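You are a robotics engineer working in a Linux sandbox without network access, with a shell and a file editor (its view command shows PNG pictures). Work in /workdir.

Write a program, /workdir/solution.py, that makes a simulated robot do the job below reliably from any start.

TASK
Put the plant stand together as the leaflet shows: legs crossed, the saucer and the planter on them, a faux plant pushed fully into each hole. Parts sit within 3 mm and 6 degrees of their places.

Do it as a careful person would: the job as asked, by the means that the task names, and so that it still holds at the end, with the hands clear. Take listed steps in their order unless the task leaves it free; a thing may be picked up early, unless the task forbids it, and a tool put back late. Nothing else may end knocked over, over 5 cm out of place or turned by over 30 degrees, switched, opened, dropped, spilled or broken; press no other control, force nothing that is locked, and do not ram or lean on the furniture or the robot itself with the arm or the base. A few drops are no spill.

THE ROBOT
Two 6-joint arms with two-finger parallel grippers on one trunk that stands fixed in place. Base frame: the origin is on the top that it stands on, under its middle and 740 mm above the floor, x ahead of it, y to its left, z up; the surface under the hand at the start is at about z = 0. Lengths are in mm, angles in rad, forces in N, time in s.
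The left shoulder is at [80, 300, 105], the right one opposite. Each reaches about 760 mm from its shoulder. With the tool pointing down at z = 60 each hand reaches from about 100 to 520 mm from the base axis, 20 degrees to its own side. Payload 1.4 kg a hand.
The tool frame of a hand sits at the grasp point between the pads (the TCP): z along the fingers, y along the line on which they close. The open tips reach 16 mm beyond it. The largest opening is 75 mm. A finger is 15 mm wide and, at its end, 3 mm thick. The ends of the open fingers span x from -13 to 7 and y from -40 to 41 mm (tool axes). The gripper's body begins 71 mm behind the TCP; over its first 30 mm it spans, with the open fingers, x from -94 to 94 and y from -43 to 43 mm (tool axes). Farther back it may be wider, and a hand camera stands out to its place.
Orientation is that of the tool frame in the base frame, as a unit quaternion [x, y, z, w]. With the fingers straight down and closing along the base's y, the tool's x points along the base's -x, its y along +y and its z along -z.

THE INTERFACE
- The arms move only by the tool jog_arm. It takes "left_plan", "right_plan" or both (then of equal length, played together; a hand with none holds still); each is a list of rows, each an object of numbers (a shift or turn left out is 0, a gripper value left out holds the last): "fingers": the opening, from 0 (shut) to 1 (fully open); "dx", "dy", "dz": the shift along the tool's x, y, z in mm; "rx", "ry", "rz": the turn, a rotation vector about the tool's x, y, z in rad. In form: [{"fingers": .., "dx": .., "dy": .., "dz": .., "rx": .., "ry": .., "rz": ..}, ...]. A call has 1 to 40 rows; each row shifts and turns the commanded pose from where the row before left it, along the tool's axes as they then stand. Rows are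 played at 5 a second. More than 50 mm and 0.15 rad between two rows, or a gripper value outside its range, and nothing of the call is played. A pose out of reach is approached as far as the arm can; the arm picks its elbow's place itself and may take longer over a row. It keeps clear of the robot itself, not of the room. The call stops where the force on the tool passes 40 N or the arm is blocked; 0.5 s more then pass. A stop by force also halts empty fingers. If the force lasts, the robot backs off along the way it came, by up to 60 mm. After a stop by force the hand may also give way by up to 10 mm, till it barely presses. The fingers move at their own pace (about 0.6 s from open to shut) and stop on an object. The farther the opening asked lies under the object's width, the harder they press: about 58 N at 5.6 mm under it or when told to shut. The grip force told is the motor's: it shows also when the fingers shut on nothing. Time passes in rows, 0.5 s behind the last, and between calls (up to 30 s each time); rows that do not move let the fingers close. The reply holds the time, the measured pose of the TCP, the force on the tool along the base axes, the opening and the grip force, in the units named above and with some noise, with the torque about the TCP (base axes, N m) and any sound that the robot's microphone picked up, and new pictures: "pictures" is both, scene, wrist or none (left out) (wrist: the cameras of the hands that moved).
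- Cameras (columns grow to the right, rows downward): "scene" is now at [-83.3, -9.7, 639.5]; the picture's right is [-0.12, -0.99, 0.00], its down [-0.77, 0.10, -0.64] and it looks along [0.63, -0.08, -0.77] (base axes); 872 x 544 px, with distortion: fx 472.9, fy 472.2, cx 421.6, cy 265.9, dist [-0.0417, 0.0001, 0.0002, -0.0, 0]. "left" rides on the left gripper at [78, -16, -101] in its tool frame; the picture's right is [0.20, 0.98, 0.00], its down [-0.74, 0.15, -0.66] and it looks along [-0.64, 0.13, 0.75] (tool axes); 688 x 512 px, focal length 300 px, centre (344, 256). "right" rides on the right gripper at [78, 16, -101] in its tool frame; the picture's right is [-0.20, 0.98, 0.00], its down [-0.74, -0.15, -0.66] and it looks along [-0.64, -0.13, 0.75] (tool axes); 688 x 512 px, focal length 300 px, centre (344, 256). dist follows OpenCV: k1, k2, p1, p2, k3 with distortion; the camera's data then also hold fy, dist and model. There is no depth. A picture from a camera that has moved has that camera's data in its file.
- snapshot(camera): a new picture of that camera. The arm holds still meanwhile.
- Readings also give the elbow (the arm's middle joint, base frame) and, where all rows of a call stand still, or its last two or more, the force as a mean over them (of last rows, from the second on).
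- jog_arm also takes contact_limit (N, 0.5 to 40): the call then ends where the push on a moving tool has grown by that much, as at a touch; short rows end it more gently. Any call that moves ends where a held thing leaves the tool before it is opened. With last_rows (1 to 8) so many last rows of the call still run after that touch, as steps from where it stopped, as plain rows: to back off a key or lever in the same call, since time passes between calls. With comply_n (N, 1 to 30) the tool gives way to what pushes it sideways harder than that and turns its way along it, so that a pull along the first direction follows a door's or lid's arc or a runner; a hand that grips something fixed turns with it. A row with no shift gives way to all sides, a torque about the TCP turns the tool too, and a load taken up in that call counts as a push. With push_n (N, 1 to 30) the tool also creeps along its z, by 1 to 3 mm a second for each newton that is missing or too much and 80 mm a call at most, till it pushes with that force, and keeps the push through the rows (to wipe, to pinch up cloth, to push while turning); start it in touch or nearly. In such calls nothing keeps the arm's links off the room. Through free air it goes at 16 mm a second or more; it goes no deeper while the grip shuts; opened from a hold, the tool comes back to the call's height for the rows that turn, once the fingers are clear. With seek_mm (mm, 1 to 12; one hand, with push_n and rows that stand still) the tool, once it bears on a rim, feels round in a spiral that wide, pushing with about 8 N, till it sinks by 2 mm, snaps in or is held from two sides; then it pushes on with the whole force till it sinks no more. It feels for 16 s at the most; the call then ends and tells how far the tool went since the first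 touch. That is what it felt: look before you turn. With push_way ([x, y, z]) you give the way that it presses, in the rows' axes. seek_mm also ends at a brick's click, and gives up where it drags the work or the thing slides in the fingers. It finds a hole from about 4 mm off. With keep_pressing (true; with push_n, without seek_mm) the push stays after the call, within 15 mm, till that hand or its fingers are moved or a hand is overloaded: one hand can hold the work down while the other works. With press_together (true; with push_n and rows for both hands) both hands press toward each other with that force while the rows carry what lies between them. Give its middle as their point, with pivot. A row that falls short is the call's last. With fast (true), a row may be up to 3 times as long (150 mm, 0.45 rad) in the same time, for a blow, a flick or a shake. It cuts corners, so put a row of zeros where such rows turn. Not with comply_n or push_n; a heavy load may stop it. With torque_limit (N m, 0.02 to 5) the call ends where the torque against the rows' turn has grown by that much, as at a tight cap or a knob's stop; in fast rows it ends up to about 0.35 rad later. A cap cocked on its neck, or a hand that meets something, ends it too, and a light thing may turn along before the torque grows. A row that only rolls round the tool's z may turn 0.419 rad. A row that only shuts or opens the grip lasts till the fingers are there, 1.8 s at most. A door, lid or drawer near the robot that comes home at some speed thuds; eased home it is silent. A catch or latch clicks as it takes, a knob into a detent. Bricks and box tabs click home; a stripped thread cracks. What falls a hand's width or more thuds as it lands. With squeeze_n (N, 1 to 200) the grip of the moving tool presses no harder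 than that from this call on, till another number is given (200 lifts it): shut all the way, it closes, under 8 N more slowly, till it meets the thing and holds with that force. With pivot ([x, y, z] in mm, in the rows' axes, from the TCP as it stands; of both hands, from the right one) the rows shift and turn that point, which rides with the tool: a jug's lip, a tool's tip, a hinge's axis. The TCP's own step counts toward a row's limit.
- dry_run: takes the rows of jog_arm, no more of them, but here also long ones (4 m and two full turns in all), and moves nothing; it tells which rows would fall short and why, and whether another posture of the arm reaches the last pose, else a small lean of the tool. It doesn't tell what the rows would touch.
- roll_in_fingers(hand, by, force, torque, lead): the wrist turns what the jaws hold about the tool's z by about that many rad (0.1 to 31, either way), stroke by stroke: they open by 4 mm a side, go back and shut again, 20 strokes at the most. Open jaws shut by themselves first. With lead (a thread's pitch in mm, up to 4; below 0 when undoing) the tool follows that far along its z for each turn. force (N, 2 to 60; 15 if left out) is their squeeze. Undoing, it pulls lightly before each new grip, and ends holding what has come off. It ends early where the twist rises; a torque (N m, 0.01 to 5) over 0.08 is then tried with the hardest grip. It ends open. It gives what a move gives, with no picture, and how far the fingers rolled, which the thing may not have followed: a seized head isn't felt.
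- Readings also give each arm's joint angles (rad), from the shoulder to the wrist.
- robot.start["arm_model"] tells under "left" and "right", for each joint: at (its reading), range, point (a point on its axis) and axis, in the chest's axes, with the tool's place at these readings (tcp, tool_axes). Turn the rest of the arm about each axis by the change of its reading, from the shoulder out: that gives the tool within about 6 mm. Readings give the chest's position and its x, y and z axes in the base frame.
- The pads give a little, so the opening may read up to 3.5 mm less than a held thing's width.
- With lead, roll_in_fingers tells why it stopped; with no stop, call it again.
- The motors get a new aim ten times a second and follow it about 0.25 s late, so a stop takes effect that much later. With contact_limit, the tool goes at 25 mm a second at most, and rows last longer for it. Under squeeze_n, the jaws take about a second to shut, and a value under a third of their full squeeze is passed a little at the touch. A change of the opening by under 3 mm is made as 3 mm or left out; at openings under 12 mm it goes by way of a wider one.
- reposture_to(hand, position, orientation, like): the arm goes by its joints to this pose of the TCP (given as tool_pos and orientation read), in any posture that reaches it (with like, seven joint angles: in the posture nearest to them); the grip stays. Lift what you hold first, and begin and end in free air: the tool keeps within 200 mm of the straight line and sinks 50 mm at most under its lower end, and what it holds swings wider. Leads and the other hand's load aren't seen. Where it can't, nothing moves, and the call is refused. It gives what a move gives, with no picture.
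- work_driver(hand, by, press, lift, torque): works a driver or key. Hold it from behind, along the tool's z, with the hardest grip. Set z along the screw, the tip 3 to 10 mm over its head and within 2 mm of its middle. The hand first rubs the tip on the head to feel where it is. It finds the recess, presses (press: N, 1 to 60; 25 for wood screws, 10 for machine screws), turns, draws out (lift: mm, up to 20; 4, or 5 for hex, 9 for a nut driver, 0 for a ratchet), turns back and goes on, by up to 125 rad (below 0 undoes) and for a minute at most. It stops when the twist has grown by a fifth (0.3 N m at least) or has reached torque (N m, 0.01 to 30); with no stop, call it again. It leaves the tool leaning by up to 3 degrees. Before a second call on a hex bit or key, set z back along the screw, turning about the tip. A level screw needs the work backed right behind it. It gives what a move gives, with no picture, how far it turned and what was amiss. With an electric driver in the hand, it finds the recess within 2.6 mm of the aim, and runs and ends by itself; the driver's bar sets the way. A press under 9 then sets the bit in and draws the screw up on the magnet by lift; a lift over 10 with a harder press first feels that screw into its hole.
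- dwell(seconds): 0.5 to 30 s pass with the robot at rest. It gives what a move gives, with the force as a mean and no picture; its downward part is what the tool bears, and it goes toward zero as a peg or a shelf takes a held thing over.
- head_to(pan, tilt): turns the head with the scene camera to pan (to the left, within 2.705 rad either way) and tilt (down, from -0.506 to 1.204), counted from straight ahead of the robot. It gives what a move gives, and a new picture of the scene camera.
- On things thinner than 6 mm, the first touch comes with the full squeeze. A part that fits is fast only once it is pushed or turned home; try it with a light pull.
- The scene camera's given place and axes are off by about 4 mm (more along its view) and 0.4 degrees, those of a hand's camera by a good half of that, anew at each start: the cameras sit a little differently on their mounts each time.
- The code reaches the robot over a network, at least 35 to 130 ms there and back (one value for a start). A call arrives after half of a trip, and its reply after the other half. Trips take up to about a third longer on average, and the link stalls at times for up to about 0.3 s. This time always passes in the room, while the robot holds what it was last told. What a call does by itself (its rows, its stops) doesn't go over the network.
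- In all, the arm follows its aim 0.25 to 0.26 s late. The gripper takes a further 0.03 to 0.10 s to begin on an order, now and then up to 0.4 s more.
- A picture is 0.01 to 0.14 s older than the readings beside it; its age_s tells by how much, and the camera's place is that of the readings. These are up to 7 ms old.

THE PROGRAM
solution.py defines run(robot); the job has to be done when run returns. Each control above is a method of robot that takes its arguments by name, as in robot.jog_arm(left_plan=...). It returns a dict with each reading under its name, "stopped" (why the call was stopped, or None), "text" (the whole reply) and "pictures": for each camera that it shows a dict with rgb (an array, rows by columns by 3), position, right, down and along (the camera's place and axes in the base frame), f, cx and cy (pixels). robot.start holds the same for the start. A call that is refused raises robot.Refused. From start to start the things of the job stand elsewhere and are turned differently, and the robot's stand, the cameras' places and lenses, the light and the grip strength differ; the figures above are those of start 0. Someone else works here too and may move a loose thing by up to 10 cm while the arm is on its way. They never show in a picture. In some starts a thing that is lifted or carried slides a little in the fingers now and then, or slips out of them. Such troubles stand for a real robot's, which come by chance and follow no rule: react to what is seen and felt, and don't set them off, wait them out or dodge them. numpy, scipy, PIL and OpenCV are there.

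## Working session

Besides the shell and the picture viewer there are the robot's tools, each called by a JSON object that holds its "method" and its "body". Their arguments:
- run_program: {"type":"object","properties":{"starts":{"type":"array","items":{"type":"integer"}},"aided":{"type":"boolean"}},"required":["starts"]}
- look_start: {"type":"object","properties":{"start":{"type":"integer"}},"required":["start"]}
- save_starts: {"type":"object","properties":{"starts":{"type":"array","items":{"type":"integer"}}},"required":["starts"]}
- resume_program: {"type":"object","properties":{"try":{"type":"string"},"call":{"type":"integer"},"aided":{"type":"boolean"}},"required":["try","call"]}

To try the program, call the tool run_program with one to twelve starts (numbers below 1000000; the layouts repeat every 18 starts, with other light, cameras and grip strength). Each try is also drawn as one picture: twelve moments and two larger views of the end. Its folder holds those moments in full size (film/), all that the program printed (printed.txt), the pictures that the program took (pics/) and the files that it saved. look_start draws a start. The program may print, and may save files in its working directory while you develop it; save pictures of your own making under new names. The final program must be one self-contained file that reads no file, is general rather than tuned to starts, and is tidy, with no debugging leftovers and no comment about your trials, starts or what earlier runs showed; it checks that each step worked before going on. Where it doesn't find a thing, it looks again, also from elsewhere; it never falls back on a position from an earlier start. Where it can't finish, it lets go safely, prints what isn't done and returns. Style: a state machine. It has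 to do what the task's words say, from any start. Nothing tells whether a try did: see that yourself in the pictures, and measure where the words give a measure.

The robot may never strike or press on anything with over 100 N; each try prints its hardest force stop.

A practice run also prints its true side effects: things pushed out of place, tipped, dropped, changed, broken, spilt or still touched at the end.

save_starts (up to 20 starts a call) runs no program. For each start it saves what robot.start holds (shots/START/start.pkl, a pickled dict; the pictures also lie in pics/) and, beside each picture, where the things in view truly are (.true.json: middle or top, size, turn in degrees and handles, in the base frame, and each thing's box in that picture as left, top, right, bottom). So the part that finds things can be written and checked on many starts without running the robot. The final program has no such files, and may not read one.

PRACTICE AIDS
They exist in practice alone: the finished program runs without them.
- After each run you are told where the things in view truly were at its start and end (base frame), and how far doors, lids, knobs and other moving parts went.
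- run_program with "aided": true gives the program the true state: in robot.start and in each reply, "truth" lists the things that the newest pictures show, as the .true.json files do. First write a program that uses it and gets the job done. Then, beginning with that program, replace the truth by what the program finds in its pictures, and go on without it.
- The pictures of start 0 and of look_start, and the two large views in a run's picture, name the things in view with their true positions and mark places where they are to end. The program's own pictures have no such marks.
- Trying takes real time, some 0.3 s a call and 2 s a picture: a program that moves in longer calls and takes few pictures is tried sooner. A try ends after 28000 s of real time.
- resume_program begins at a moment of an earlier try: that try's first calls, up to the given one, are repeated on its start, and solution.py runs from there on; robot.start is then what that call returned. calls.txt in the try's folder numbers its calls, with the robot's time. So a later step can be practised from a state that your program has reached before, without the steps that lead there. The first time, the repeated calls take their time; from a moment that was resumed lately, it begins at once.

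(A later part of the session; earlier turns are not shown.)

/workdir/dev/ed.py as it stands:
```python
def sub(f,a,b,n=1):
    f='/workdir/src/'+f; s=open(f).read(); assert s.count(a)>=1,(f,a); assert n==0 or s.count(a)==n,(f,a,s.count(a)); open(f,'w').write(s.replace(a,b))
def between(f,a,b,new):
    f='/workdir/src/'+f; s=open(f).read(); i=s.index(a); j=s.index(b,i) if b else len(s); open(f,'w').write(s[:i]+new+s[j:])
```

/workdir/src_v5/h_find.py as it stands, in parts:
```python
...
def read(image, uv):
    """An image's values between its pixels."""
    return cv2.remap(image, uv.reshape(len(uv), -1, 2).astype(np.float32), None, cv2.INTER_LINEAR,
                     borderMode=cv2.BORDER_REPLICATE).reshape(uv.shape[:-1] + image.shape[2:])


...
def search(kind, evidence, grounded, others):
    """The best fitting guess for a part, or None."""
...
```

```bash
cd /workdir/dev; ./build.sh; cat ../src/a_geometry.py ../src/b_vision.py ../src/c_calib.py
```

```text
from functools import lru_cache
from itertools import islice, permutations, product

import cv2
import numpy as np
from scipy.ndimage import map_coordinates, uniform_filter
from scipy.sparse.csgraph import dijkstra
from scipy.spatial import ConvexHull

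# ---------------------------------------------------------------- geometry

DEG = np.pi / 180
Z, LEVEL = np.array([0.0, 0.0, 1.0]), np.array([1.0, 1.0, 0.0])


def rot(v):
    return cv2.Rodrigues(np.asarray(v, float))[0]


def rotvec(R):
    return cv2.Rodrigues(np.ascontiguousarray(R))[0].ravel()


def pose(R=None, p=(0, 0, 0)):
    """A 4 x 4 pose, or a stack of them."""
    R, p = np.eye(3) if R is None else np.asarray(R), np.asarray(p, float)
    T = np.zeros(np.broadcast_shapes(R.shape[:-2], p.shape[:-1]) + (4, 4))
    T[..., :3, :3], T[..., :3, 3], T[..., 3, 3] = R, p, 1
    return T


def shift(x=0.0, y=0.0, z=0.0):
    return pose(None, np.stack(np.broadcast_arrays(x, y, z), -1))


def turn(axis, angle):
    """The turn about the x, y or z axis (0, 1, 2) as a pose."""
    angle = np.asarray(angle, float)
    i, j = (axis + 1) % 3, (axis + 2) % 3
    T = np.zeros(angle.shape + (4, 4))
    T[..., axis, axis] = T[..., 3, 3] = 1
    T[..., i, i] = T[..., j, j] = np.cos(angle)
    T[..., j, i] = np.sin(angle)
    T[..., i, j] = -T[..., j, i]
    return T


def inv(T):
    R = np.swapaxes(T[..., :3, :3], -1, -2)
    return pose(R, -(R @ T[..., :3, 3:])[..., 0])


def apply(T, P):
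    """Points moved by a pose, or by each of a stack of poses."""
    origin = T[:3, 3] if T.ndim == 2 else T[..., None, :3, 3]
    return np.asarray(P, float) @ np.swapaxes(T[..., :3, :3], -1, -2) + origin


def nudge(T, x):
    """T turned by x[:3] about its own origin and shifted by x[3:], both in the outer axes."""
    return pose(rot(x[:3]) @ T[:3, :3], T[:3, 3] + x[3:])


def gap(A, B):
    """The nudge that takes A to B."""
    return np.r_[rotvec(B[:3, :3] @ A[:3, :3].T), B[:3, 3] - A[:3, 3]]


def norm(v):
    return np.linalg.norm(v, axis=-1)


def unit(v):
    return v / np.maximum(norm(v), 1e-12)[..., None]


def wrap(angle, period=2 * np.pi):
    return (angle + period / 2) % period - period / 2


def heading(T):
    return np.arctan2(T[1, 0], T[0, 0])


def tilt(T):
    return np.arccos(np.clip(T[2, 2], -1, 1))


def frame_of(right, down, along, position):
    U, _, V = np.linalg.svd(np.array([right, down, along], float).T)
    return pose(U @ V, position)


def from_quaternion(quaternion, position):
    v, w = np.array(quaternion[:3], float), quaternion[3]
    return pose(rot(unit(v) * 2 * np.arctan2(norm(v), w)), position)


def spread(degrees, mm):
    """Standard deviations of a nudge."""
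    return np.r_[np.broadcast_to(degrees, 3) * DEG, np.broadcast_to(mm, 3)]


# ---------------------------------------------------------------- kinematics
# Joints: yaw, shoulder, elbow, wrist pitch, wrist yaw, roll. At zero the upper arm stands
# upright and the tool points down. Positions count from the arm's own first joint.
# The elbow's range ends a little before the arm is stretched straight.

SIDE = {'left': 1.0, 'right': -1.0}
LOW = np.array([-2.55, -1.535, -1.27, -3.106, -1.535, -2.059])
HIGH = np.array([2.55, 2.059, 1.483, -0.035, 1.535, 2.059])
AXES = (2, 1, 1, 1, 0, 2)
DOWN = pose(np.diag([-1.0, 1.0, -1.0]))
LINKS = np.array([shift(), shift(20), shift(z=264), shift(245, 0, 60), shift(z=-74), shift(),
                  DOWN @ shift(44, 0, 166.3)])


def arm_root(hand):
    return shift(60, 300 * SIDE[hand], 105)


def chain(q, links=LINKS):
    """The frames of the six links and of the tool, for one posture or a stack of them."""
    frames, T = [], links[0]
    for i, axis in enumerate(AXES):
        frames.append(T @ turn(axis, q[..., i]))
        T = frames[-1] @ links[i + 1]
    return frames + [T]


def inverse_kinematics(T):
    """The posture for a tool pose of the ideal arm; stretched out where it is too far."""
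    wrist = T @ inv(LINKS[6])
    x, y, z = np.moveaxis(wrist[..., :3, 3], -1, 0)
    yaw = np.arctan2(y, x)
    M = turn(2, -yaw) @ wrist
    pitch = np.arctan2(M[..., 0, 2], M[..., 2, 2])
    r, z = np.hypot(x, y) - 20 + 74 * np.sin(pitch), z + 74 * np.cos(pitch)
    span = np.hypot(r, z)
    shoulder = np.arctan2(r, z) - np.arccos(np.clip((264**2 + span**2 - 245**2 - 60**2) / (528 * span), -1, 1))
    fore = np.arctan2(60, 245) - np.arctan2(z - 264 * np.cos(shoulder), r - 264 * np.sin(shoulder))
    return np.stack([yaw, shoulder, fore - shoulder, wrap(pitch - fore + np.pi / 2) - np.pi / 2,
                     np.arcsin(np.clip(-M[..., 1, 2], -1, 1)),
                     np.arctan2(M[..., 1, 0], M[..., 1, 1])], -1)


def joint_room(q):
    """How far a posture is from the nearest joint limit."""
    return np.nan_to_num(np.minimum(q - LOW, HIGH - q).min(-1), nan=-1.0)


def tool_pose(position, azimuth=0.0, lean=0.0, side=0.0, roll=0.0):
    return (pose(None, position) @ turn(2, azimuth) @ turn(1, -np.asarray(lean)) @ turn(0, side)
            @ turn(2, roll) @ DOWN)


# ---------------------------------------------------------------- pictures
# The world frame is the board's: its origin is the middle of the board's top, x points away
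# from the robot. The grid printed on the board tells where each picture was taken from.

BOARD = np.array([150.0, 300.0])
GRID = 20.0
TABLE = -6.0
STEP = np.array([1e-4] * 3 + [1e-2] * 3)


class View:
    """A picture with its lens and its camera's pose T."""

    def __init__(self, camera, picture):
        self.camera = camera
        self.rgb = np.asarray(picture['rgb'])
        self.size = np.array(self.rgb.shape[1::-1])
        self.T = frame_of(*(picture[k] for k in ('right', 'down', 'along', 'position')))
        self.f = np.array([picture['f'], picture.get('fy', picture['f'])])
        self.c = np.array([picture['cx'], picture['cy']]) - 0.5
        self.k = np.array(picture.get('dist', np.zeros(5)), float)

    def distortion(self, p):
        x, y, k = p[..., 0], p[..., 1], self.k
        r = np.minimum(x * x + y * y, 4)
        skew = np.stack([2 * k[2] * x * y + k[3] * (r + 2 * x * x),
                         2 * k[3] * x * y + k[2] * (r + 2 * y * y)], -1)
        return (1 + r * (k[0] + r * (k[1] + r * k[4])))[..., None], skew

    def project(self, P, T=None):
        Q = apply(inv(self.T if T is None else T), P)
        p = Q[..., :2] / np.maximum(Q[..., 2:], 1e-3)
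        if self.k.any():
            gain, skew = self.distortion(p)
            p = p * gain + skew
        return p * self.f + self.c

    def rays(self, uv):
        """Directions in the camera's axes."""
        p = seen = (uv - self.c) / self.f
        for _ in range(5 if self.k.any() else 0):
            gain, skew = self.distortion(p)
            p = (seen - skew) / gain
        return np.concatenate([p, np.ones_like(p[..., :1])], -1)

    def inside(self, uv, border=3):
        return ((uv > border) & (uv < self.size - 1 - border)).all(-1)

    def pixels(self, stride=1):
        return np.stack(np.meshgrid(*(np.arange(0.0, n, stride) for n in self.size)), -1)

    def colours(self, blur=1.0):
        """Log red and log blue against green, and log green."""
        L = np.log(cv2.GaussianBlur(self.rgb.astype(np.float32), (0, 0), blur) + 4)
        return np.stack([L[..., 0] - L[..., 1], L[..., 2] - L[..., 1], L[..., 1]], -1)

    def top_view(self, image, xs, ys, z=0.0):
        """The image laid out on a level plane, rows along x; NaN where it doesn't reach."""
        P = np.stack(np.broadcast_arrays(xs[:, None], ys[None], z), -1)
        uv = self.project(P).astype(np.float32)
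        out = cv2.remap(image.astype(np.float32), uv, None, cv2.INTER_LINEAR)
        out[~self.inside(uv)] = np.nan
        return out


def on_plane(rays, T, z=0.0):
    d = rays @ T[:3, :3].T
    return T[:3, 3] + d * ((z - T[2, 3]) / np.minimum(d[..., 2], -1e-3))[..., None]


def board_pixels(view, slack):
    """The mask of the pixels that show the blue board."""
    colours = view.colours(1.5)
    blue, light = colours[..., 1] - colours[..., 0], colours[..., 2]
    near = (abs(on_plane(view.rays(view.pixels(4)), view.T)[..., :2]) < BOARD + slack).all(-1)
    near = cv2.resize(near.astype(np.uint8), tuple(view.size), interpolation=cv2.INTER_NEAREST) > 0
    near &= (light > np.percentile(light[::4, ::4], 90) - 1.1) & (colours[..., 1] > -0.22)
    if near.sum() < 1500:
        return np.zeros_like(near)
    return near & (blue > np.percentile(blue[near], 88) - 0.16)


def grid_points(view, mask):
    """Points on the thin bright lines under a mask, with the lines' normals."""
    mask = cv2.erode(mask.astype(np.uint8), np.ones((7, 7))) > 0
    if mask.sum() < 1000:
        return np.zeros((0, 2)), np.zeros((0, 2))
    grey = np.log(view.rgb.astype(np.float32) @ np.float32([0.4, 0.45, 0.15]) + 8)
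    grey = cv2.GaussianBlur(grey, (0, 0), 1.1)
    gx, gy, xx, yy, xy = (cv2.Sobel(grey, cv2.CV_32F, i, j) / (8 if i + j == 1 else 4)
                          for i, j in ((1, 0), (0, 1), (2, 0), (0, 2), (1, 1)))
    weight = np.maximum(-(xx + yy), 0) * mask
    angle = 0.5 * np.arctan2(cv2.GaussianBlur(-2 * xy * weight, (0, 0), 2.5),
                             cv2.GaussianBlur((yy - xx) * weight, (0, 0), 2.5))[mask]
    nx, ny = np.cos(angle), np.sin(angle)
    bend = -(xx[mask] * nx * nx + 2 * xy[mask] * nx * ny + yy[mask] * ny * ny)
    offset = (gx[mask] * nx + gy[mask] * ny) / np.maximum(bend, 1e-6)
    keep = (bend > max(6.3 * np.median(abs(xy[mask])), 0.001)) & (abs(offset) < 0.55)
    normals = np.c_[nx, ny][keep]
    return np.argwhere(mask)[keep, ::-1] + normals * offset[keep, None], normals


def square_to_grid(rays, planes, T, doubt):
    """A rough pose put right by the directions, the spacing and the phase of the grid lines."""
    x, rows, prior = np.zeros(3), np.arange(len(rays)), (0.5 / doubt[:3])**2
    for scale in (0.15, 0.1, 0.06, 0.04, 0.03, 0.03, 0.02, 0.02):
        N = planes @ (rot(x) @ T[:3, :3]).T
        along = np.argmin(abs(N[:, :2]), 1)
        error, J = N[rows, along], np.cross(N, np.eye(3)[along])
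        W = J.T / (1 + (error / scale)**2)**2
        x -= np.linalg.solve(W @ J + np.diag(prior), W @ error + prior * x)
    T = nudge(T, np.r_[x, 0, 0, 0])
    P = on_plane(rays, T)[:, :2] - T[:2, 3]
    weight = np.exp(-(norm(P - np.median(P, 0)) / 130)**2) * (abs(error) < 0.12)
    scales = 1 + np.linspace(-1.5, 1.5, 81) * doubt[5] / T[2, 3]
    waves = np.array([np.exp(2j * np.pi / GRID * np.outer(scales, P[along != a, a]))
                      @ weight[along != a] for a in (0, 1)])
    best = np.argmax(abs(waves).sum(0))
    xy = T[:2, 3] + wrap(-np.angle(waves[:, best]) * GRID / (2 * np.pi) - T[:2, 3], GRID)
    return pose(T[:3, :3], np.r_[xy, T[2, 3] * scales[best]])


def locate_on_grid(view, doubt):
    """The camera's pose, up to whole grid cells, and its information matrix; or None.

    doubt: how far off the pose that the view came with may be.
    """
    view.board = board_pixels(view, doubt[3])
    uv, normals = grid_points(view, view.board)
    if len(uv) < 200:
        return None
    rays = view.rays(uv)
    planes = unit(np.cross(rays, view.rays(uv + normals[:, ::-1] * [1, -1])))
    T = square_to_grid(rays, planes, view.T, doubt) if doubt[3] > GRID / 4 else view.T
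    N = abs(planes @ T[:3, :3].T)[:, :2]
    keep = N.min(1) < 0.15
    uv, normals, rays, across = uv[keep], normals[keep], rays[keep], np.argmax(N[keep], 1)
    if len(uv) < 200:
        return None
    P, rows = on_plane(rays, T), np.arange(len(uv))
    remote, start, prior = norm(P - np.median(P, 0)), T, np.diag(doubt**-2.0)
    for scale, radius in ((4, 70), (3, 100), (2, 150), (1.5, 220), (1, 320), (0.7, 900), (0.6, 900), (0.6, 900)):
        P = on_plane(rays, T)
        P[rows, across] -= wrap(P[rows, across], GRID)
        error, *moved = (((view.project(P, nudge(T, x)) - uv) * normals).sum(1)
                         for x in np.r_[[np.zeros(6)], np.diag(STEP)])
        J = (np.array(moved) - error).T / STEP
        W = J.T / (1 + (error / scale)**2)**2 * (remote < radius) * 2 / scale
        T = nudge(T, -np.linalg.solve(W @ J + prior, W @ error + prior @ gap(start, T)))
    fitting = abs(error) < 1
    if fitting.mean() < 0.7 or np.bincount(across[fitting], minlength=2).min() < 40:
        return None
    T[:2, 3] = view.T[:2, 3] + wrap(T[:2, 3] - view.T[:2, 3], GRID)
    return T, W @ J + prior


def cell_shift(views):
    """The shift by whole grid cells that best fits the board's outline in these views."""
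    xs, ys = np.arange(-228.0, 230, 4), np.arange(-378.0, 380, 4)
    evidence = 0
    for view in views:
        colours = view.colours(1.5)
        tint = colours - np.median(colours[view.board], 0)
        blue = tint[..., 1] - tint[..., 0]
        votes = (3.0 * (abs(blue) < 0.1) - (blue < -0.25)) * (tint[..., 2] > -0.5)
        evidence = evidence + np.nan_to_num(view.top_view(votes, xs, ys))
    shifts = GRID * np.array([(i, j) for i in range(-3, 4) for j in range(-3, 4)])
    scores = [evidence[abs(xs + x) < BOARD[0]][:, abs(ys + y) < BOARD[1]].sum() - np.hypot(x, y)
              for x, y in shifts]
    return shifts[np.argmax(scores)]


def find_board(view):
    """The board's rough pose in the frame that the view is given in."""
    colours, cell, best = view.colours(1.5), 6.0, (-np.inf, None)
    axis = np.arange(-900, 900, cell)
    blue = view.top_view(colours[..., 1] - colours[..., 0], axis + 350, axis, -TABLE)
    blue = np.nan_to_num(np.clip(blue - np.nanmedian(blue), -0.1, 0.45))
    for angle in np.arange(-88, 90, 2.0):
        M = cv2.getRotationMatrix2D((len(axis) / 2,) * 2, -angle, 1)
        turned = cv2.warpAffine(blue, M, blue.shape)
        inner, outer = (cv2.boxFilter(turned, -1, tuple((2 * (BOARD[::-1] + m) // cell).astype(int) | 1),
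                                      normalize=False) for m in (0, 30))
        score = np.where(np.hypot(axis[:, None], axis) < 350, 3 * inner - 2 * outer, -np.inf)
        i, j = np.unravel_index(np.argmax(score), score.shape)
        if score[i, j] > best[0]:
            best = score[i, j], shift(350, 0, -TABLE) @ turn(2, angle * DEG) @ shift(axis[i], axis[j])
    return best[1]


def strongest_edges(image, uv, normals, reach):
    """Where an image falls most steeply along each normal, and by how much per pixel."""
    steps = np.arange(-reach - 1, reach + 1.1, 0.5)
    line = uv[:, None] + steps[:, None] * normals[:, None]
    values = map_coordinates(image, [line[..., 1], line[..., 0]], order=1, mode='nearest')
    fall = values[:, :-2] - values[:, 2:]
    k = 1 + np.argmax(fall[:, 1:-1] * (1 - 0.5 * (steps[2:-2] / (reach + 1))**2), 1)
    a, b, c = (fall[np.arange(len(k)), k + i] for i in (-1, 0, 1))
    offset = steps[k + 1] + np.clip(0.25 * (a - c) / np.minimum(a - 2 * b + c, -1e-9), -0.5, 0.5)
    return offset, b


def camera_mount(hand):
    s = SIDE[hand]
    return frame_of([0.203 * s, 0.9792, 0], [-0.7388, 0.1532 * s, -0.6563],
                    [-0.6427, 0.1333 * s, 0.7545], [78.2, -16.2 * s, -100.3])


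FINGER_OUTLINE = np.array([[-29.93, 37.43, -16], [-5.8, 37.43, 15.39], [6.26, 37.43, 15.01],
                           [6.26, 40.09, 15.01], [6.71, 44.57, -12.28], [6.77, 58.22, -45]])


def fit_mount(hand, views):
    """The pose of a hand's camera on its tool, from the outline of the open fingers."""
    dark = -cv2.GaussianBlur(np.mean([v.rgb.mean(2) for v in views], 0), (0, 0), 0.7)
    pieces = [(a + t * (b - a), b - a) for a, b, n in zip(FINGER_OUTLINE, FINGER_OUTLINE[1:], (14, 4, 2, 14, 14))
              for t in 0.08 + 0.84 * (np.arange(n) + 0.5) / n]
    P, D = (np.r_[np.array(part), np.array(part) * [1, -1, 1]] for part in zip(*pieces))
    side, project = np.sign(P[:, 1:2]), views[0].project
    nominal, x, prior = camera_mount(hand), np.zeros(6), (0.3 / spread(0.2, 2.5))**2
    for reach in (14, 14, 10, 6, 4, 3, 2, 2):
        uv = project(P, nudge(nominal, x))
        normals = unit(project(P + 0.01 * D, nudge(nominal, x)) - uv)[:, ::-1] * [1, -1] * side
        offset, fall = strongest_edges(dark, uv, normals, reach)
        J = np.array([((project(P, nudge(nominal, x + d)) - uv) * normals).sum(1)
                      for d in np.diag(STEP)]).T / STEP
        dx = np.zeros(6)
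        for _ in range(5):
            W = J.T * (fall > 8) / (1 + ((offset - J @ dx) / max(0.4, reach / 5))**2)
            dx = np.linalg.solve(W @ J + np.diag(prior), W @ offset - prior * x)
        x += dx
    return nudge(nominal, x)


# ---------------------------------------------------------------- calibration

class Calibration:
    """Where the tool truly is. Learned from the hand camera's poses on the grid.

    The unknowns are a nudge of each link, the share of a joint's lag behind its command that
    is give in its gear, and how far the joints sag under the arm's weight.
    """

    def __init__(self, hand, base):
        self.root = base @ arm_root(hand)
        self.mount = camera_mount(hand)
        links = np.tile(spread(0.5, 0.3), (7, 1))
        links[0], links[6] = spread(1.5, 7), spread(0.2, 0.7)
        links[np.arange(6), AXES] = 2.5 * DEG
        self.expected = np.r_[np.zeros(42), 0.33, 0.05, 0.03, 0.04, 0.15, 0.11,
                              np.array([0, 0.8, 0.1, 0.3, 0.3, 0]) * DEG]
        self.prior = np.r_[links.ravel(), [0.05] * 6, [0.005] * 6]**-2.0
        self.samples = []
        self.adopt(self.expected)

    def adopt(self, x):
        self.x, self.give, self.sag = x, x[42:48], x[48:]
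        self.links = LINKS @ [nudge(np.eye(4), link) for link in x[:42].reshape(7, 6)]
        self.links[0] = self.root @ self.links[0]

    @staticmethod
    def weight(q):
        """The pull of gravity on each joint, roughly and as a share of its most."""
        upper, fore, hand = np.moveaxis(np.cumsum(q[..., 1:4], -1), -1, 0)
        wrist = -np.sin(hand) * np.cos(q[..., 4])
        elbow = 0.75 * np.cos(fore - 0.24) + 0.25 * wrist
        return np.stack([0 * hand, 0.65 * np.sin(upper) + 0.35 * elbow, elbow, wrist,
                         -np.cos(hand) * np.sin(q[..., 4]), 0 * hand], -1)

    def posture(self, read, sent):
        return read - self.give * (sent - read)

    def frames(self, q):
        return chain(q + self.sag * self.weight(q), self.links)

    def tool(self, q):
        return self.frames(q)[6]

    def solve(self, T, rounds=4):
        """The postures that put the tool at T; NaN where it is out of reach."""
        ideal = inv(self.root) @ T
        for _ in range(rounds):
            q = np.clip(inverse_kinematics(ideal), LOW - 0.2, HIGH + 0.2)
            ideal = chain(q)[6] @ inv(self.tool(q)) @ T
        q = inverse_kinematics(ideal)
        missed = norm(self.tool(q)[..., :3, 3] - T[..., :3, 3]) > 1
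        return np.where(missed[..., None], np.nan, q)

    def camera(self, read, sent):
        return self.tool(self.posture(read, sent)) @ self.mount

    def fit(self, level=True):
        """Fit the samples, the newest ones most closely. level: their x and y count too."""
        read, sent, seen, information = map(np.array, zip(*self.samples))
        age = np.minimum(np.arange(len(read))[::-1], 6 * level)
        floor = np.outer(0.25 + age / 8 if level else age + 1, spread(0.08, 0.5))[..., None]**2 * np.eye(6)
        V = np.linalg.inv(np.linalg.inv(information) + floor + np.diag([0, 0, 0, 1e6, 1e6, 0]) * (not level))
        for _ in range(3):
            q = self.posture(read, sent)
            frames = self.frames(q)
            camera = frames[6] @ self.mount
            error = np.array([gap(a, b) for a, b in zip(camera, seen)])
            J = np.zeros((len(q), 6, 54))
            for i, F in enumerate(frames):
                axes = (F @ turn(AXES[i], -q[:, i]) if i < 6 else F)[:, :3, :3]
                J[:, :3, 6 * i:6 * i + 3] = J[:, 3:, 6 * i + 3:6 * i + 6] = axes
                J[:, 3:, 6 * i:6 * i + 3] = np.cross(axes, camera[:, :3, 3:] - F[:, :3, 3:], axis=1)
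            joints = J[..., 6 * np.arange(6) + AXES]
            J[..., 42:48], J[..., 48:] = joints * (read - sent)[:, None], joints * self.weight(q)[:, None]
            misfit = np.einsum('ni,nij,nj->n', error, V, error)
            JV = np.swapaxes(J, 1, 2) @ (V / (1 + misfit / max(30, 3 * np.median(misfit)))[:, None, None])
            self.adopt(self.x + np.linalg.solve((JV @ J).sum(0) + np.diag(self.prior),
                                                (JV @ error[..., None]).sum(0)[:, 0]
                                                - self.prior * (self.x - self.expected)))
```

```bash
cd /workdir/dev; cat ../src/e_solids.py ../src/h_find.py ../src/z_run.py; python - <<'E'
import ast,re,collections
s=open('/workdir/solution.py').read(); t=ast.parse(s)
names=[]
for n in ast.walk(t):
    if isinstance(n,(ast.FunctionDef,ast.ClassDef)): names.append(n.name)
    if isinstance(n,(ast.Import,ast.ImportFrom)): names+= [(a.asname or a.name) for a in n.names]
    if isinstance(n,ast.Name) and isinstance(n.ctx,ast.Store): names.append(n.id)
    if isinstance(n,ast.Attribute) and isinstance(n.ctx,ast.Store): names.append(n.attr)
print('used once:',[n for n in set(names) if len(re.findall(r'\b'+n+r'\b',s))<2])
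print(len(s.split('\n')), [l for l in s.split('\n') if re.search(r'open\(|pickle|truth|debug|TODO|start \d',l)])
E
```

```text
# ---------------------------------------------------------------- solids

class Hull:
    """A convex solid, given by its corners."""

    def __init__(self, corners):
        self.corners = np.array(corners, float)
        hull = ConvexHull(self.corners)
        self.planes, self.faces = np.unique(hull.equations.round(5), axis=0), hull.simplices

    def distance(self, P):
        return (P @ self.planes[:, :3].T + self.planes[:, 3]).max(-1)

    def blocks(self, eye, P):
        a, b = (Q @ self.planes[:, :3].T + self.planes[:, 3] for Q in (eye, P))
        t = a / np.where(a == b, 1e-9, a - b)
        return np.where(a >= b, t, 0).max(-1).clip(0) < np.where(a < b, t, 1).min(-1).clip(None, 1)

    def skin(self, pitch):
        """Points on the surface, about pitch apart."""
        edges, faces = [self.corners], []
        for triangle in self.corners[self.faces]:
            n = int(2 * np.ptp(triangle, axis=0).max() / pitch) + 2
            share = np.array([(i, j, n - i - j) for i in range(n + 1) for j in range(n + 1 - i)]) / n
            edges.append(share[share.min(1) == 0] @ triangle)
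            faces.append(share @ triangle)
        P = np.concatenate(edges + faces)
        return P[np.unique(np.floor(P / pitch), axis=0, return_index=True)[1]]


def box(x, y, z):
    return Hull(list(product(x, y, z)))


def circles(profile, count):
    """Points round the z axis for each (radius, z) of a profile."""
    angles = np.linspace(0, 2 * np.pi, count, endpoint=False)
    return np.array([(r * np.cos(a), r * np.sin(a), z) for r, z in profile for a in angles])


class Ring:
    """An upright tube about the z axis, or with no bore a cylinder."""

    def __init__(self, bore, radius, bottom, top):
        self.bore, self.radius, self.bottom, self.top = bore, radius, bottom, top
        self.corners = circles([(radius, bottom), (radius, top)], 72)

    def distance(self, P):
        r, z = norm(P[..., :2]), P[..., 2]
        across = np.maximum(r - self.radius, self.bore - r if self.bore else -np.inf)
        along = np.maximum(self.bottom - z, z - self.top)
        return np.hypot(across.clip(0), along.clip(0)) + np.maximum(across, along).clip(None, 0)

    def blocks(self, eye, P):
        d = P - eye + 1e-9
        a, b = (d[:, :2]**2).sum(1), d[:, :2] @ eye[:2]
        root = np.sqrt(np.maximum(b * b - a * (eye[:2] @ eye[:2] - self.radius**2), 0))
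        low, high = np.sort([(z - eye[2]) / d[:, 2] for z in (self.bottom, self.top)], 0)
        enter, leave = np.maximum((-b - root) / a, low).clip(0), np.minimum((root - b) / a, high).clip(None, 1)
        widest = np.maximum(*(norm(eye[:2] + t[:, None] * d[:, :2]) for t in (enter, leave)))
        return (enter < leave) & (widest > self.bore)

    def skin(self, pitch):
        P = []
        for r in np.linspace(self.radius, self.bore, int((self.radius - self.bore) / pitch) + 1):
            levels = np.linspace(self.bottom, self.top, int((self.top - self.bottom) / pitch) * (r == self.radius) + 2)
            P.append(circles([(r, z) for z in levels], int(2 * np.pi * r / pitch) + 4))
        return np.concatenate(P)


def distance(bodies, P, reach=25.0):
    """The distance of points from the nearest of some (solid, pose) pairs, as far as reach."""
    flat = P.reshape(-1, 3)
    out, (x, y, z) = np.full(len(flat), reach), np.array(flat.T, np.float32, order='C')
    for solid, T in bodies:
        corners = apply(T, solid.corners)
        low, high = corners.min(0) - reach, corners.max(0) + reach
        near = np.flatnonzero((x > low[0]) & (x < high[0]) & (y > low[1]) & (y < high[1])
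                              & (z > low[2]) & (z < high[2]))
        if len(near):
            out[near] = np.minimum(out[near], solid.distance(apply(inv(T), flat[near])))
    return out.reshape(P.shape[:-1])


def hidden(bodies, eye, P, slack=1.5):
    """Which points some (solid, pose) pairs hide from the eye."""
    P, out = P + slack * unit(eye - P), np.zeros(len(P), bool)
    for solid, T in bodies:
        out |= solid.blocks(apply(inv(T), eye), apply(inv(T), P))
    return out


# A finger by its sections: z, its back edge's x and its thickness.
FINGER_SECTIONS = ((15.4, -6, 2.8), (-14, -29, 7.2), (-36, -56, 17), (-58, -94, 25), (-70, -94, 25))
FINGER = {side: [Hull([(x, side * y, z) for z, back, thick in pair for x in (back, 6.6) for y in (0, thick)])
                 for pair in zip(FINGER_SECTIONS, FINGER_SECTIONS[1:])] for side in (1, -1)}
PALM = [(box((-94, 6), (-43, 43), (-90, -68)), shift()), (Ring(0, 30, -150, -88), shift(-44)),
        (box((-96, -66), (-25, 25), (-110, -88)), shift()), (box((-16, 70), (-9, 9), (-128, -108)), shift())]
CAMERA_CASE = box((-18, 18), (-18, 18), (-30, 2))
# The links, each with its frame's number.
LIMBS = [(0, Ring(0, 53, -105, 45)), (1, box((-32, 32), (-34, 34), (0, 190))),
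         (1, box((-42, 42), (-48, 48), (190, 306))), (2, box((-30, 280), (-32, 32), (25, 95))),
         (3, box((-35, 35), (-42, 42), (-40, 35))), (3, box((-35, 82), (-32, 32), (-105, -40)))]
LIMB_SKINS = [(i, solid.skin(25)) for i, solid in LIMBS[2:]]


def hand_bodies(hand, width):
    fingers = [(piece, shift(y=side * width / 2)) for side in FINGER for piece in FINGER[side]]
    return fingers + PALM + [(CAMERA_CASE, camera_mount(hand))]


@lru_cache(maxsize=None)
def solid_skin(solid, pitch):
    return solid.skin(pitch)


def hand_skin(hand, width):
    tips = [FINGER[side][0] for side in FINGER]
    return np.concatenate([apply(T, solid_skin(solid, 5 if solid in tips else 12))
                           for solid, T in hand_bodies(hand, width)])


def arm_bodies(arm, q=None, width=None):
    frames = arm.model.frames(arm.q if q is None else q)
    return ([(solid, frames[i]) for i, solid in LIMBS]
            + [(solid, frames[6] @ T) for solid, T in hand_bodies(arm.hand, arm.width if width is None else width)])


# ---------------------------------------------------------------- finding parts

INLAYS = ('hole', 'soil')
CELL = 5.0
MATCH, FAINT = 0.48, 0.38
ROUNDS = ((20, 14, 10, 7), (8, 6, 4, 3), (4, 3, 2, 1))
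SPACE = [np.arange(*limits, CELL) for limits in ((-420, 350), (-560, 540), (-5, 200))]


def ramp(x, low, high):
    return np.clip((x - low) / (high - low), 0, 1)


def likeness(colour, tints):
    """How much tints, which count from the board's own, look like a colour: 0 to 1."""
    red, blue, light = np.moveaxis(tints, -1, 0)
    lime = -red - blue
    return {'wood': lambda: ramp(red, 0.2, 0.29) * ramp(lime, 0.22, 0.12) * ramp(light, -0.1, -0.4),
            'gold': lambda: ramp(lime, 0.14, 0.28) * ramp(red, 0.02, 0.08),
            'white': lambda: (ramp(red, 0.03, 0.07) * ramp(blue, -0.22, -0.16) * ramp(light, -0.9, -0.65)
                              * (1 - 0.7 * ramp(light, 0.0, 0.08))),
            'hole': lambda: ramp(light, -0.4, -0.9),
            'soil': lambda: ramp(blue, -0.15, -0.22) * ramp(lime, 0.2, 0.14),
            'cactus': lambda: ramp(lime, 0.3, 0.45) * ramp(red, -0.1, -0.2),
            'succulent': lambda: (ramp(lime, 0.1, 0.2) * ramp(red, 0.1, 0.04) * ramp(red, -0.28, -0.18)
                                  * ramp(blue, -0.44, -0.36)),
            'stem': lambda: ramp(lime, 0.18, 0.32) * ramp(red, 0.25, 0.17) * ramp(red, -0.22, -0.14)}[colour]()


def read(image, uv):
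    """An image's values between its pixels."""
    return cv2.remap(image, uv.reshape(len(uv), -1, 2).astype(np.float32), None, cv2.INTER_LINEAR,
                     borderMode=cv2.BORDER_REPLICATE).reshape(uv.shape[:-1] + image.shape[2:])


def outline(kind, T, view, bodies):
    """The visible outline of a part: points, their pixels, outward normals and shape numbers."""
    found, polygons = [], []
    for k, (corners, colour, _) in enumerate(kind.shapes):
        P = apply(T, corners)
        if apply(inv(view.T), P)[:, 2].min() < 15:
            continue
        uv = view.project(P)
        order = cv2.convexHull(uv.astype(np.float32), returnPoints=False).ravel()
        following = np.roll(order, -1)
        sides = uv[following] - uv[order]
        normals, lengths = unit(sides)[:, ::-1] * [1, -1], np.cumsum(norm(sides))
        along = np.arange(1, lengths[-1], np.clip(lengths[-1] / 40, 2, 6 + lengths[-1] / 400))
        i = np.searchsorted(lengths, along)
        share = ((lengths[i] - along) / norm(sides)[i])[:, None]
        found.append(np.c_[share * P[order[i]] + (1 - share) * P[following[i]], normals[i], 0 * along + k])
        if colour not in INLAYS:
            polygons.append((k, normals, (normals * uv[order]).sum(1)))
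    found = np.concatenate(found + [np.zeros((0, 6))])
    P, normals, shapes = found[:, :3], found[:, 3:5], found[:, 5].astype(int)
    uv, inlaid = view.project(P), np.array([colour in INLAYS for _, colour, _ in kind.shapes])[shapes]
    keep = view.inside(uv, 5)
    for k, sides, limits in polygons:
        keep &= inlaid | (shapes == k) | ((uv + 2.5 * normals) @ sides.T > limits).any(1)
    keep[inlaid] &= ~hidden(kind.at(T), view.T[:3, 3], P[inlaid] + T[:3, 2] * 0.1)
    keep[keep] = ~hidden(bodies, view.T[:3, 3], P[keep])
    return P[keep], uv[keep], normals[keep], shapes[keep]


def colour_edges(view, colour, uv, normals, reach):
    """How far along each normal a colour ends, and how clearly."""
    steps = np.arange(-reach - 3, reach + 3.1, 0.5)
    line = uv[:, None] + steps[:, None] * normals[:, None]
    tangents = normals[:, None, ::-1] * [1, -1]
    rgb = sum(read(view.smooth, line + s * tangents) / 3 for s in (-1, 0, 1))
    like = likeness(colour, read(view.tints, line))
    slope = norm(rgb[:, 2:] - rgb[:, :-2])
    middle = slope[:, 5:-5]
    inner, outer = (like[:, :-12] + like[:, 2:-10]) / 2, (like[:, 12:] + like[:, 10:-2]) / 2
    clear = inner * (1 - 0.8 * outer) * middle / (middle + 6) * (middle >= slope[:, 4:-6]) * (middle >= slope[:, 6:-4])
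    k = np.argmax(clear * middle**0.25 * (1 - 0.6 * (steps[6:-6] / (reach + 0.5))**2), 1)
    rows = np.arange(len(k))
    a, b, c = (slope[rows, k + i] for i in (4, 5, 6))
    return steps[k + 6] + np.clip(0.25 * (a - c) / np.minimum(a - 2 * b + c, -1e-9), -0.5, 0.5), clear[rows, k]


class Guess:
    """A part's pose T, and how far it may be off as a nudge in the axes of a pivot."""

    def __init__(self, kind, T, pivot, doubt):
        self.kind, self.pivot, self.doubt = kind, pivot, doubt
        self.local, self.x = inv(pivot) @ T, np.zeros(6)
        self.match, self.visible, self.covariance = 0.0, 0, np.diag(doubt**2)

    @property
    def T(self):
        return self.pivot @ nudge(np.eye(4), self.x) @ self.local

    def blur(self, point):
        """How far off a point of the part may still be, on the level."""
        J = (self.pivot[:3, :3] @ np.c_[np.cross(np.eye(3), apply(self.local, point)).T, np.eye(3)])[:2]
        return np.sqrt(np.trace(J @ self.covariance @ J.T))


def fit_parts(views, guesses, others=(), reaches=(8, 5, 3, 2, 1, 0.7)):
    """Fit the guesses' outlines to the views, whose poses may give a little too.

    reaches: how far to search in each round, in mm. Each guess learns the share of its visible
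    outline that matches, and how well it is known. Returns the views' nudges.
    """
    doubts = np.concatenate([item.doubt for item in (*guesses, *views)])
    x = np.r_[np.concatenate([guess.x for guess in guesses]), np.zeros(6 * len(views))]
    starts = [view.T for view in views]
    for reach in reaches:
        rows, errors, scales, weights, owners = [np.zeros((0, len(x)))], [[]], [[]], [[]], [[]]
        for (i, guess), (j, view) in product(enumerate(guesses), enumerate(views, len(guesses))):
            rest = [body for other in guesses if other is not guess for body in other.kind.at(other.T)]
            P, uv, normals, shapes = outline(guess.kind, guess.T, view, [*view.robot, *others, *rest])
            for k in np.unique(shapes):
                (_, colour, roughness), own = guess.kind.shapes[k], shapes == k
                slope = np.stack([((view.project(P[own] + 0.1 * axis) - uv[own]) * normals[own]).sum(1) * 10
                                  for axis in np.eye(3)], 1)
                size = np.median(norm(slope))
                offset, clear = colour_edges(view, colour, uv[own], normals[own],
                                             np.ceil(np.clip((reach + 1.5 * roughness) * size, 2, 40)))
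                J, R = np.zeros((own.sum(), len(x))), guess.pivot[:3, :3]
                J[:, 6 * i:6 * i + 6] = np.c_[np.cross(P[own] - apply(guess.pivot, guess.x[3:]), slope) @ R, slope @ R]
                J[:, 6 * j:6 * j + 6] = -np.c_[np.cross(P[own] - view.T[:3, 3], slope), slope]
                rows.append(J)
                errors.append(offset)
                scales.append(0 * offset + np.hypot(0.5, size * np.hypot(roughness, reach / 4)))
                weights.append(ramp(clear, 0.05, 0.4))
                owners.append(0 * offset + i)
        J, error, scale, weight, owner = map(np.concatenate, (rows, errors, scales, weights, owners))
        step = np.zeros(len(x))
        for _ in range(6):
            W = J.T * 0.3 * weight / scale**2 / (1 + ((error - J @ step) / (2 * scale))**2)**2
            information = W @ J + np.diag(doubts**-2.0)
            step = np.linalg.solve(information, W @ error - x / doubts**2)
        x = x + step
        for item, part in zip(guesses, x.reshape(-1, 6)):
            item.x = part
        for view, start, part in zip(views, starts, x.reshape(-1, 6)[len(guesses):]):
            view.T = nudge(start, part)
    matched = (weight > 0.3) & (abs(error - J @ step) < 2 * scale)
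    covariance = np.linalg.inv(information)
    for i, guess in enumerate(guesses):
        guess.visible, guess.covariance = (owner == i).sum(), covariance[6 * i:6 * i + 6, 6 * i:6 * i + 6]
        guess.match = matched[owner == i].sum() / (guess.visible + 10)
    for view, start in zip(views, starts):
        view.T = start
    return x.reshape(-1, 6)[len(guesses):]


class Evidence:
    """For each cell of the space over the table: the share of views that show each colour there."""

    def __init__(self, views, bodies):
        self.views, self.cells = views, np.stack(np.meshgrid(*SPACE, indexing='ij'), -1).astype(np.float32)
        count = np.full(self.cells.shape[:3], 0.7, np.float32)
        self.shares = {colour: 0 * count for colour in ('wood', 'gold', 'white', 'hole', 'cactus', 'succulent', 'stem')}
        for view in views:
            ground = on_plane(view.rays(view.pixels(8)), view.T, 1.0)
            masked = hidden([*view.robot, *bodies], view.T[:3, 3], ground.reshape(-1, 3)).reshape(ground.shape[:2])
            masked |= (norm(ground) > 700) | (ground[..., 0] > 370)
            masked = cv2.dilate(masked.astype(np.uint8), np.ones((2, 2)))
            images = {colour: cv2.blur(likeness(colour, view.tints), (3, 3)) for colour in self.shares}
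            for i, slab in enumerate(self.cells):
                uv = view.project(slab)
                seen = view.inside(uv)
                seen[seen] = masked[tuple((uv[seen] / 8).astype(int).T[::-1])] == 0
                u, v = np.rint(uv[seen]).astype(int).T
                count[i] += seen
                for colour, image in images.items():
                    self.shares[colour][i][seen] += image[v, u]
        for share in self.shares.values():
            share /= count

    def claim(self, bodies):
        """Take the room of some bodies out of the search."""
        free = distance(bodies, self.cells, 6.0) > 3
        for share in self.shares.values():
            share *= free

    def candidates(self, kind, turns, grounded, count):
        """The likeliest poses of a part in one of some turns, resting on the ground or caught on the stand."""
        found, (_, ny, nz) = [], self.cells.shape[:3]
        near = uniform_filter(self.shares[kind.colour], int(kind.size / CELL * 0.7) | 1).ravel()
        likely = np.argsort(-near)[:300000]
        propped = likely[norm(self.cells.reshape(-1, 3)[likely, :2]) < 120]
        for T in turns @ shift(*-kind.middle):
            level = round((TABLE / 2 - apply(T, kind.skin)[:, 2].min() - SPACE[2][0]) / CELL)
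            spots, score = (likely[likely % nz == level] if grounded else propped)[:4000], 1
            for colour, points, weight in kind.samples:
                if colour != 'hole' or grounded and tilt(T) < 0.1:
                    cells = spots[:, None] + np.rint(apply(T, points) / CELL).astype(int) @ [ny * nz, nz, 1]
                    score = score * (self.shares[colour].take(cells, mode='clip').mean(1) + 0.1)**weight
            middles = self.cells.reshape(-1, 3)[spots]
            for _ in range(3 * (len(spots) > 0)):
                k = np.argmax(score)
                found.append((score[k], shift(*middles[k]) @ T))
                score = score * (norm(middles - middles[k]) > 22)
        best, probe = [], np.r_[[0 * Z, 2 * kind.middle], kind.skin[:1] * (len(kind.turns) == 2)]
        for _, T in sorted(found, key=lambda item: -item[0]):
            if len(best) < count and all(norm(apply(T - other, probe)).max() > 5 + kind.size / 4 for other in best):
                best.append(T)
        return best


def trial_turns(kind, grounded):
    """Groups of turns in which to look for a part, each with the number of candidates to follow up."""
    around = lambda step, folds=1: np.arange(0, 360 / folds, step) * DEG
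    if grounded:
        lying = [turn(2, around(8, len(kind.turns) if abs(R[2, 2]) > 0.999 else 1)) @ R for R in kind.lies]
        return [(np.concatenate(group), count) for group, count in ((lying[:1], 2), (lying[1:], 6)) if group]
    tilted = np.concatenate([turn(2, around(22 / max(np.sin(angle), 0.01))) @ turn(0, angle)
                             for angle in around(20)[:5 if kind is SAUCER else 10]])
    return [((tilted[:, None] @ turn(2, around(20 if len(kind.turns) == 2 else 360, 2))).reshape(-1, 4, 4), 16)]


def refine(kind, T, views, grounded, others):
    """The guess that a rough pose leads to. One that ends inside of others doesn't match."""
    for reaches in ROUNDS[int(kind.size < 60):]:
        T = kind.grounded(T) if grounded else T
        T = turn_to_holes(T, views, others) if kind is PLANTER else T
        guess = Guess(kind, T, shift(*apply(T, kind.middle)), spread(14, [8, 8, 1.5 if grounded else 8]))
        fit_parts(views, [guess], others, reaches)
        T = guess.T
    guess.match *= np.mean(distance(others, apply(T, kind.skin)) < 2) < 0.45
    return guess


def search(kind, evidence, grounded, others):
    """The best fitting guess for a part, or None."""
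    best = Guess(kind, shift(), shift(), spread(1, 1))
    for turns, count in trial_turns(kind, grounded):
        for T in evidence.candidates(kind, turns, grounded, count):
            if best.match < 0.8:
                best = max(best, refine(kind, T, evidence.views, grounded, others), key=lambda guess: guess.match)
    if kind.waist and best.match > 0.25:
        flipped = best.T @ shift(z=2 * kind.waist) @ turn(1, np.pi)
        best = max(best, refine(kind, flipped, evidence.views, grounded, others), key=lambda guess: guess.match)
    return best if best.match > MATCH else None


def turn_to_holes(T, views, bodies):
    """The planter's pose, turned about its axis if the views show its holes elsewhere."""
    poses = T @ turn(2, np.arange(0, 120, 3) * DEG)
    P, dark = apply(poses, HOLES + 0.1 * Z).reshape(-1, 3), 0
    for view in views:
        uv = view.project(P)
        seen = view.inside(uv) & ~hidden([*view.robot, *bodies, *PLANTER.at(T)], view.T[:3, 3], P)
        dark = dark + (seen * (likeness('hole', read(view.tints, uv)) - 0.3)).reshape(-1, 3).sum(1)
    dark = dark + np.roll(dark, 2) + np.roll(dark, -2)
    return poses[dark.argmax()] if dark[0] < 0 and dark.max() > 3 else T
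def run(robot):
    Builder(robot).run()
used once: []
2174 []
```

```bash
cd /workdir/dev; export OMP_NUM_THREADS=1 OPENBLAS_NUM_THREADS=1; python - <<'E'
from ed import *
sub('a_geometry.py','from functools import lru_cache\n','''"""Puts the plant stand together: legs crossed, the saucer and the planter on them, a plant in each hole.

The arms are calibrated on the board's grid, and the parts are found by fitting their outlines to
the pictures. While one hand sets a part in, the other hand's camera measures it. The states of the
job are the methods of Builder, at the end of the file. Lengths are in mm and angles in rad.
"""
from functools import lru_cache
''')
E
./build.sh; awk 'length>120' ../solution.py; python -c "import sys; sys.path.insert(0,'/workdir'); import solution; print(solution.run)"; tail -22 ../solution.py; md5sum ../solution.py; cp ../solution.py final_a.py; rm -f ../runs/01*_start*/look*.pkl ../runs/02[0-5]_start*/look*.pkl; df -h /workdir | tail -1
```

```text
<function run at 0x7fba006be200>
                thing.T, thing.last_rest, arm.held = None, self.where(thing), None
            if self.room(arm, arm.q[None], self.obstacles(arm, (self.other(arm),))) < MARGIN:
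                self.back_away(arm, HOVER, self.way)
            if arm.adrift:
                self.anchor(arm)
        return self.choose if self.calibrated else self.learn

    def finish(self):
        """Set down what is still held, and take the hands away."""
        for arm in self.arms:
            if arm.held:
                drops = np.arange(0, 400, 4.0)
                points = apply(raised(self.where(arm.held), -drops), arm.held.kind.skin)
                touch = distance(GROUND + self.fixtures + self.parts([arm.held]), points).min(1) < 2
                self.glide(arm, raised(arm.T, -drops[touch.argmax()]), 6, False)
                self.let_go(arm, HOVER)
        for arm in self.arms:
            self.rest(arm)


def run(robot):
    Builder(robot).run()
d2016323b79710fff302149a6d241d80  ../solution.py
/dev/vda        252G   27G   55G  33% /
```

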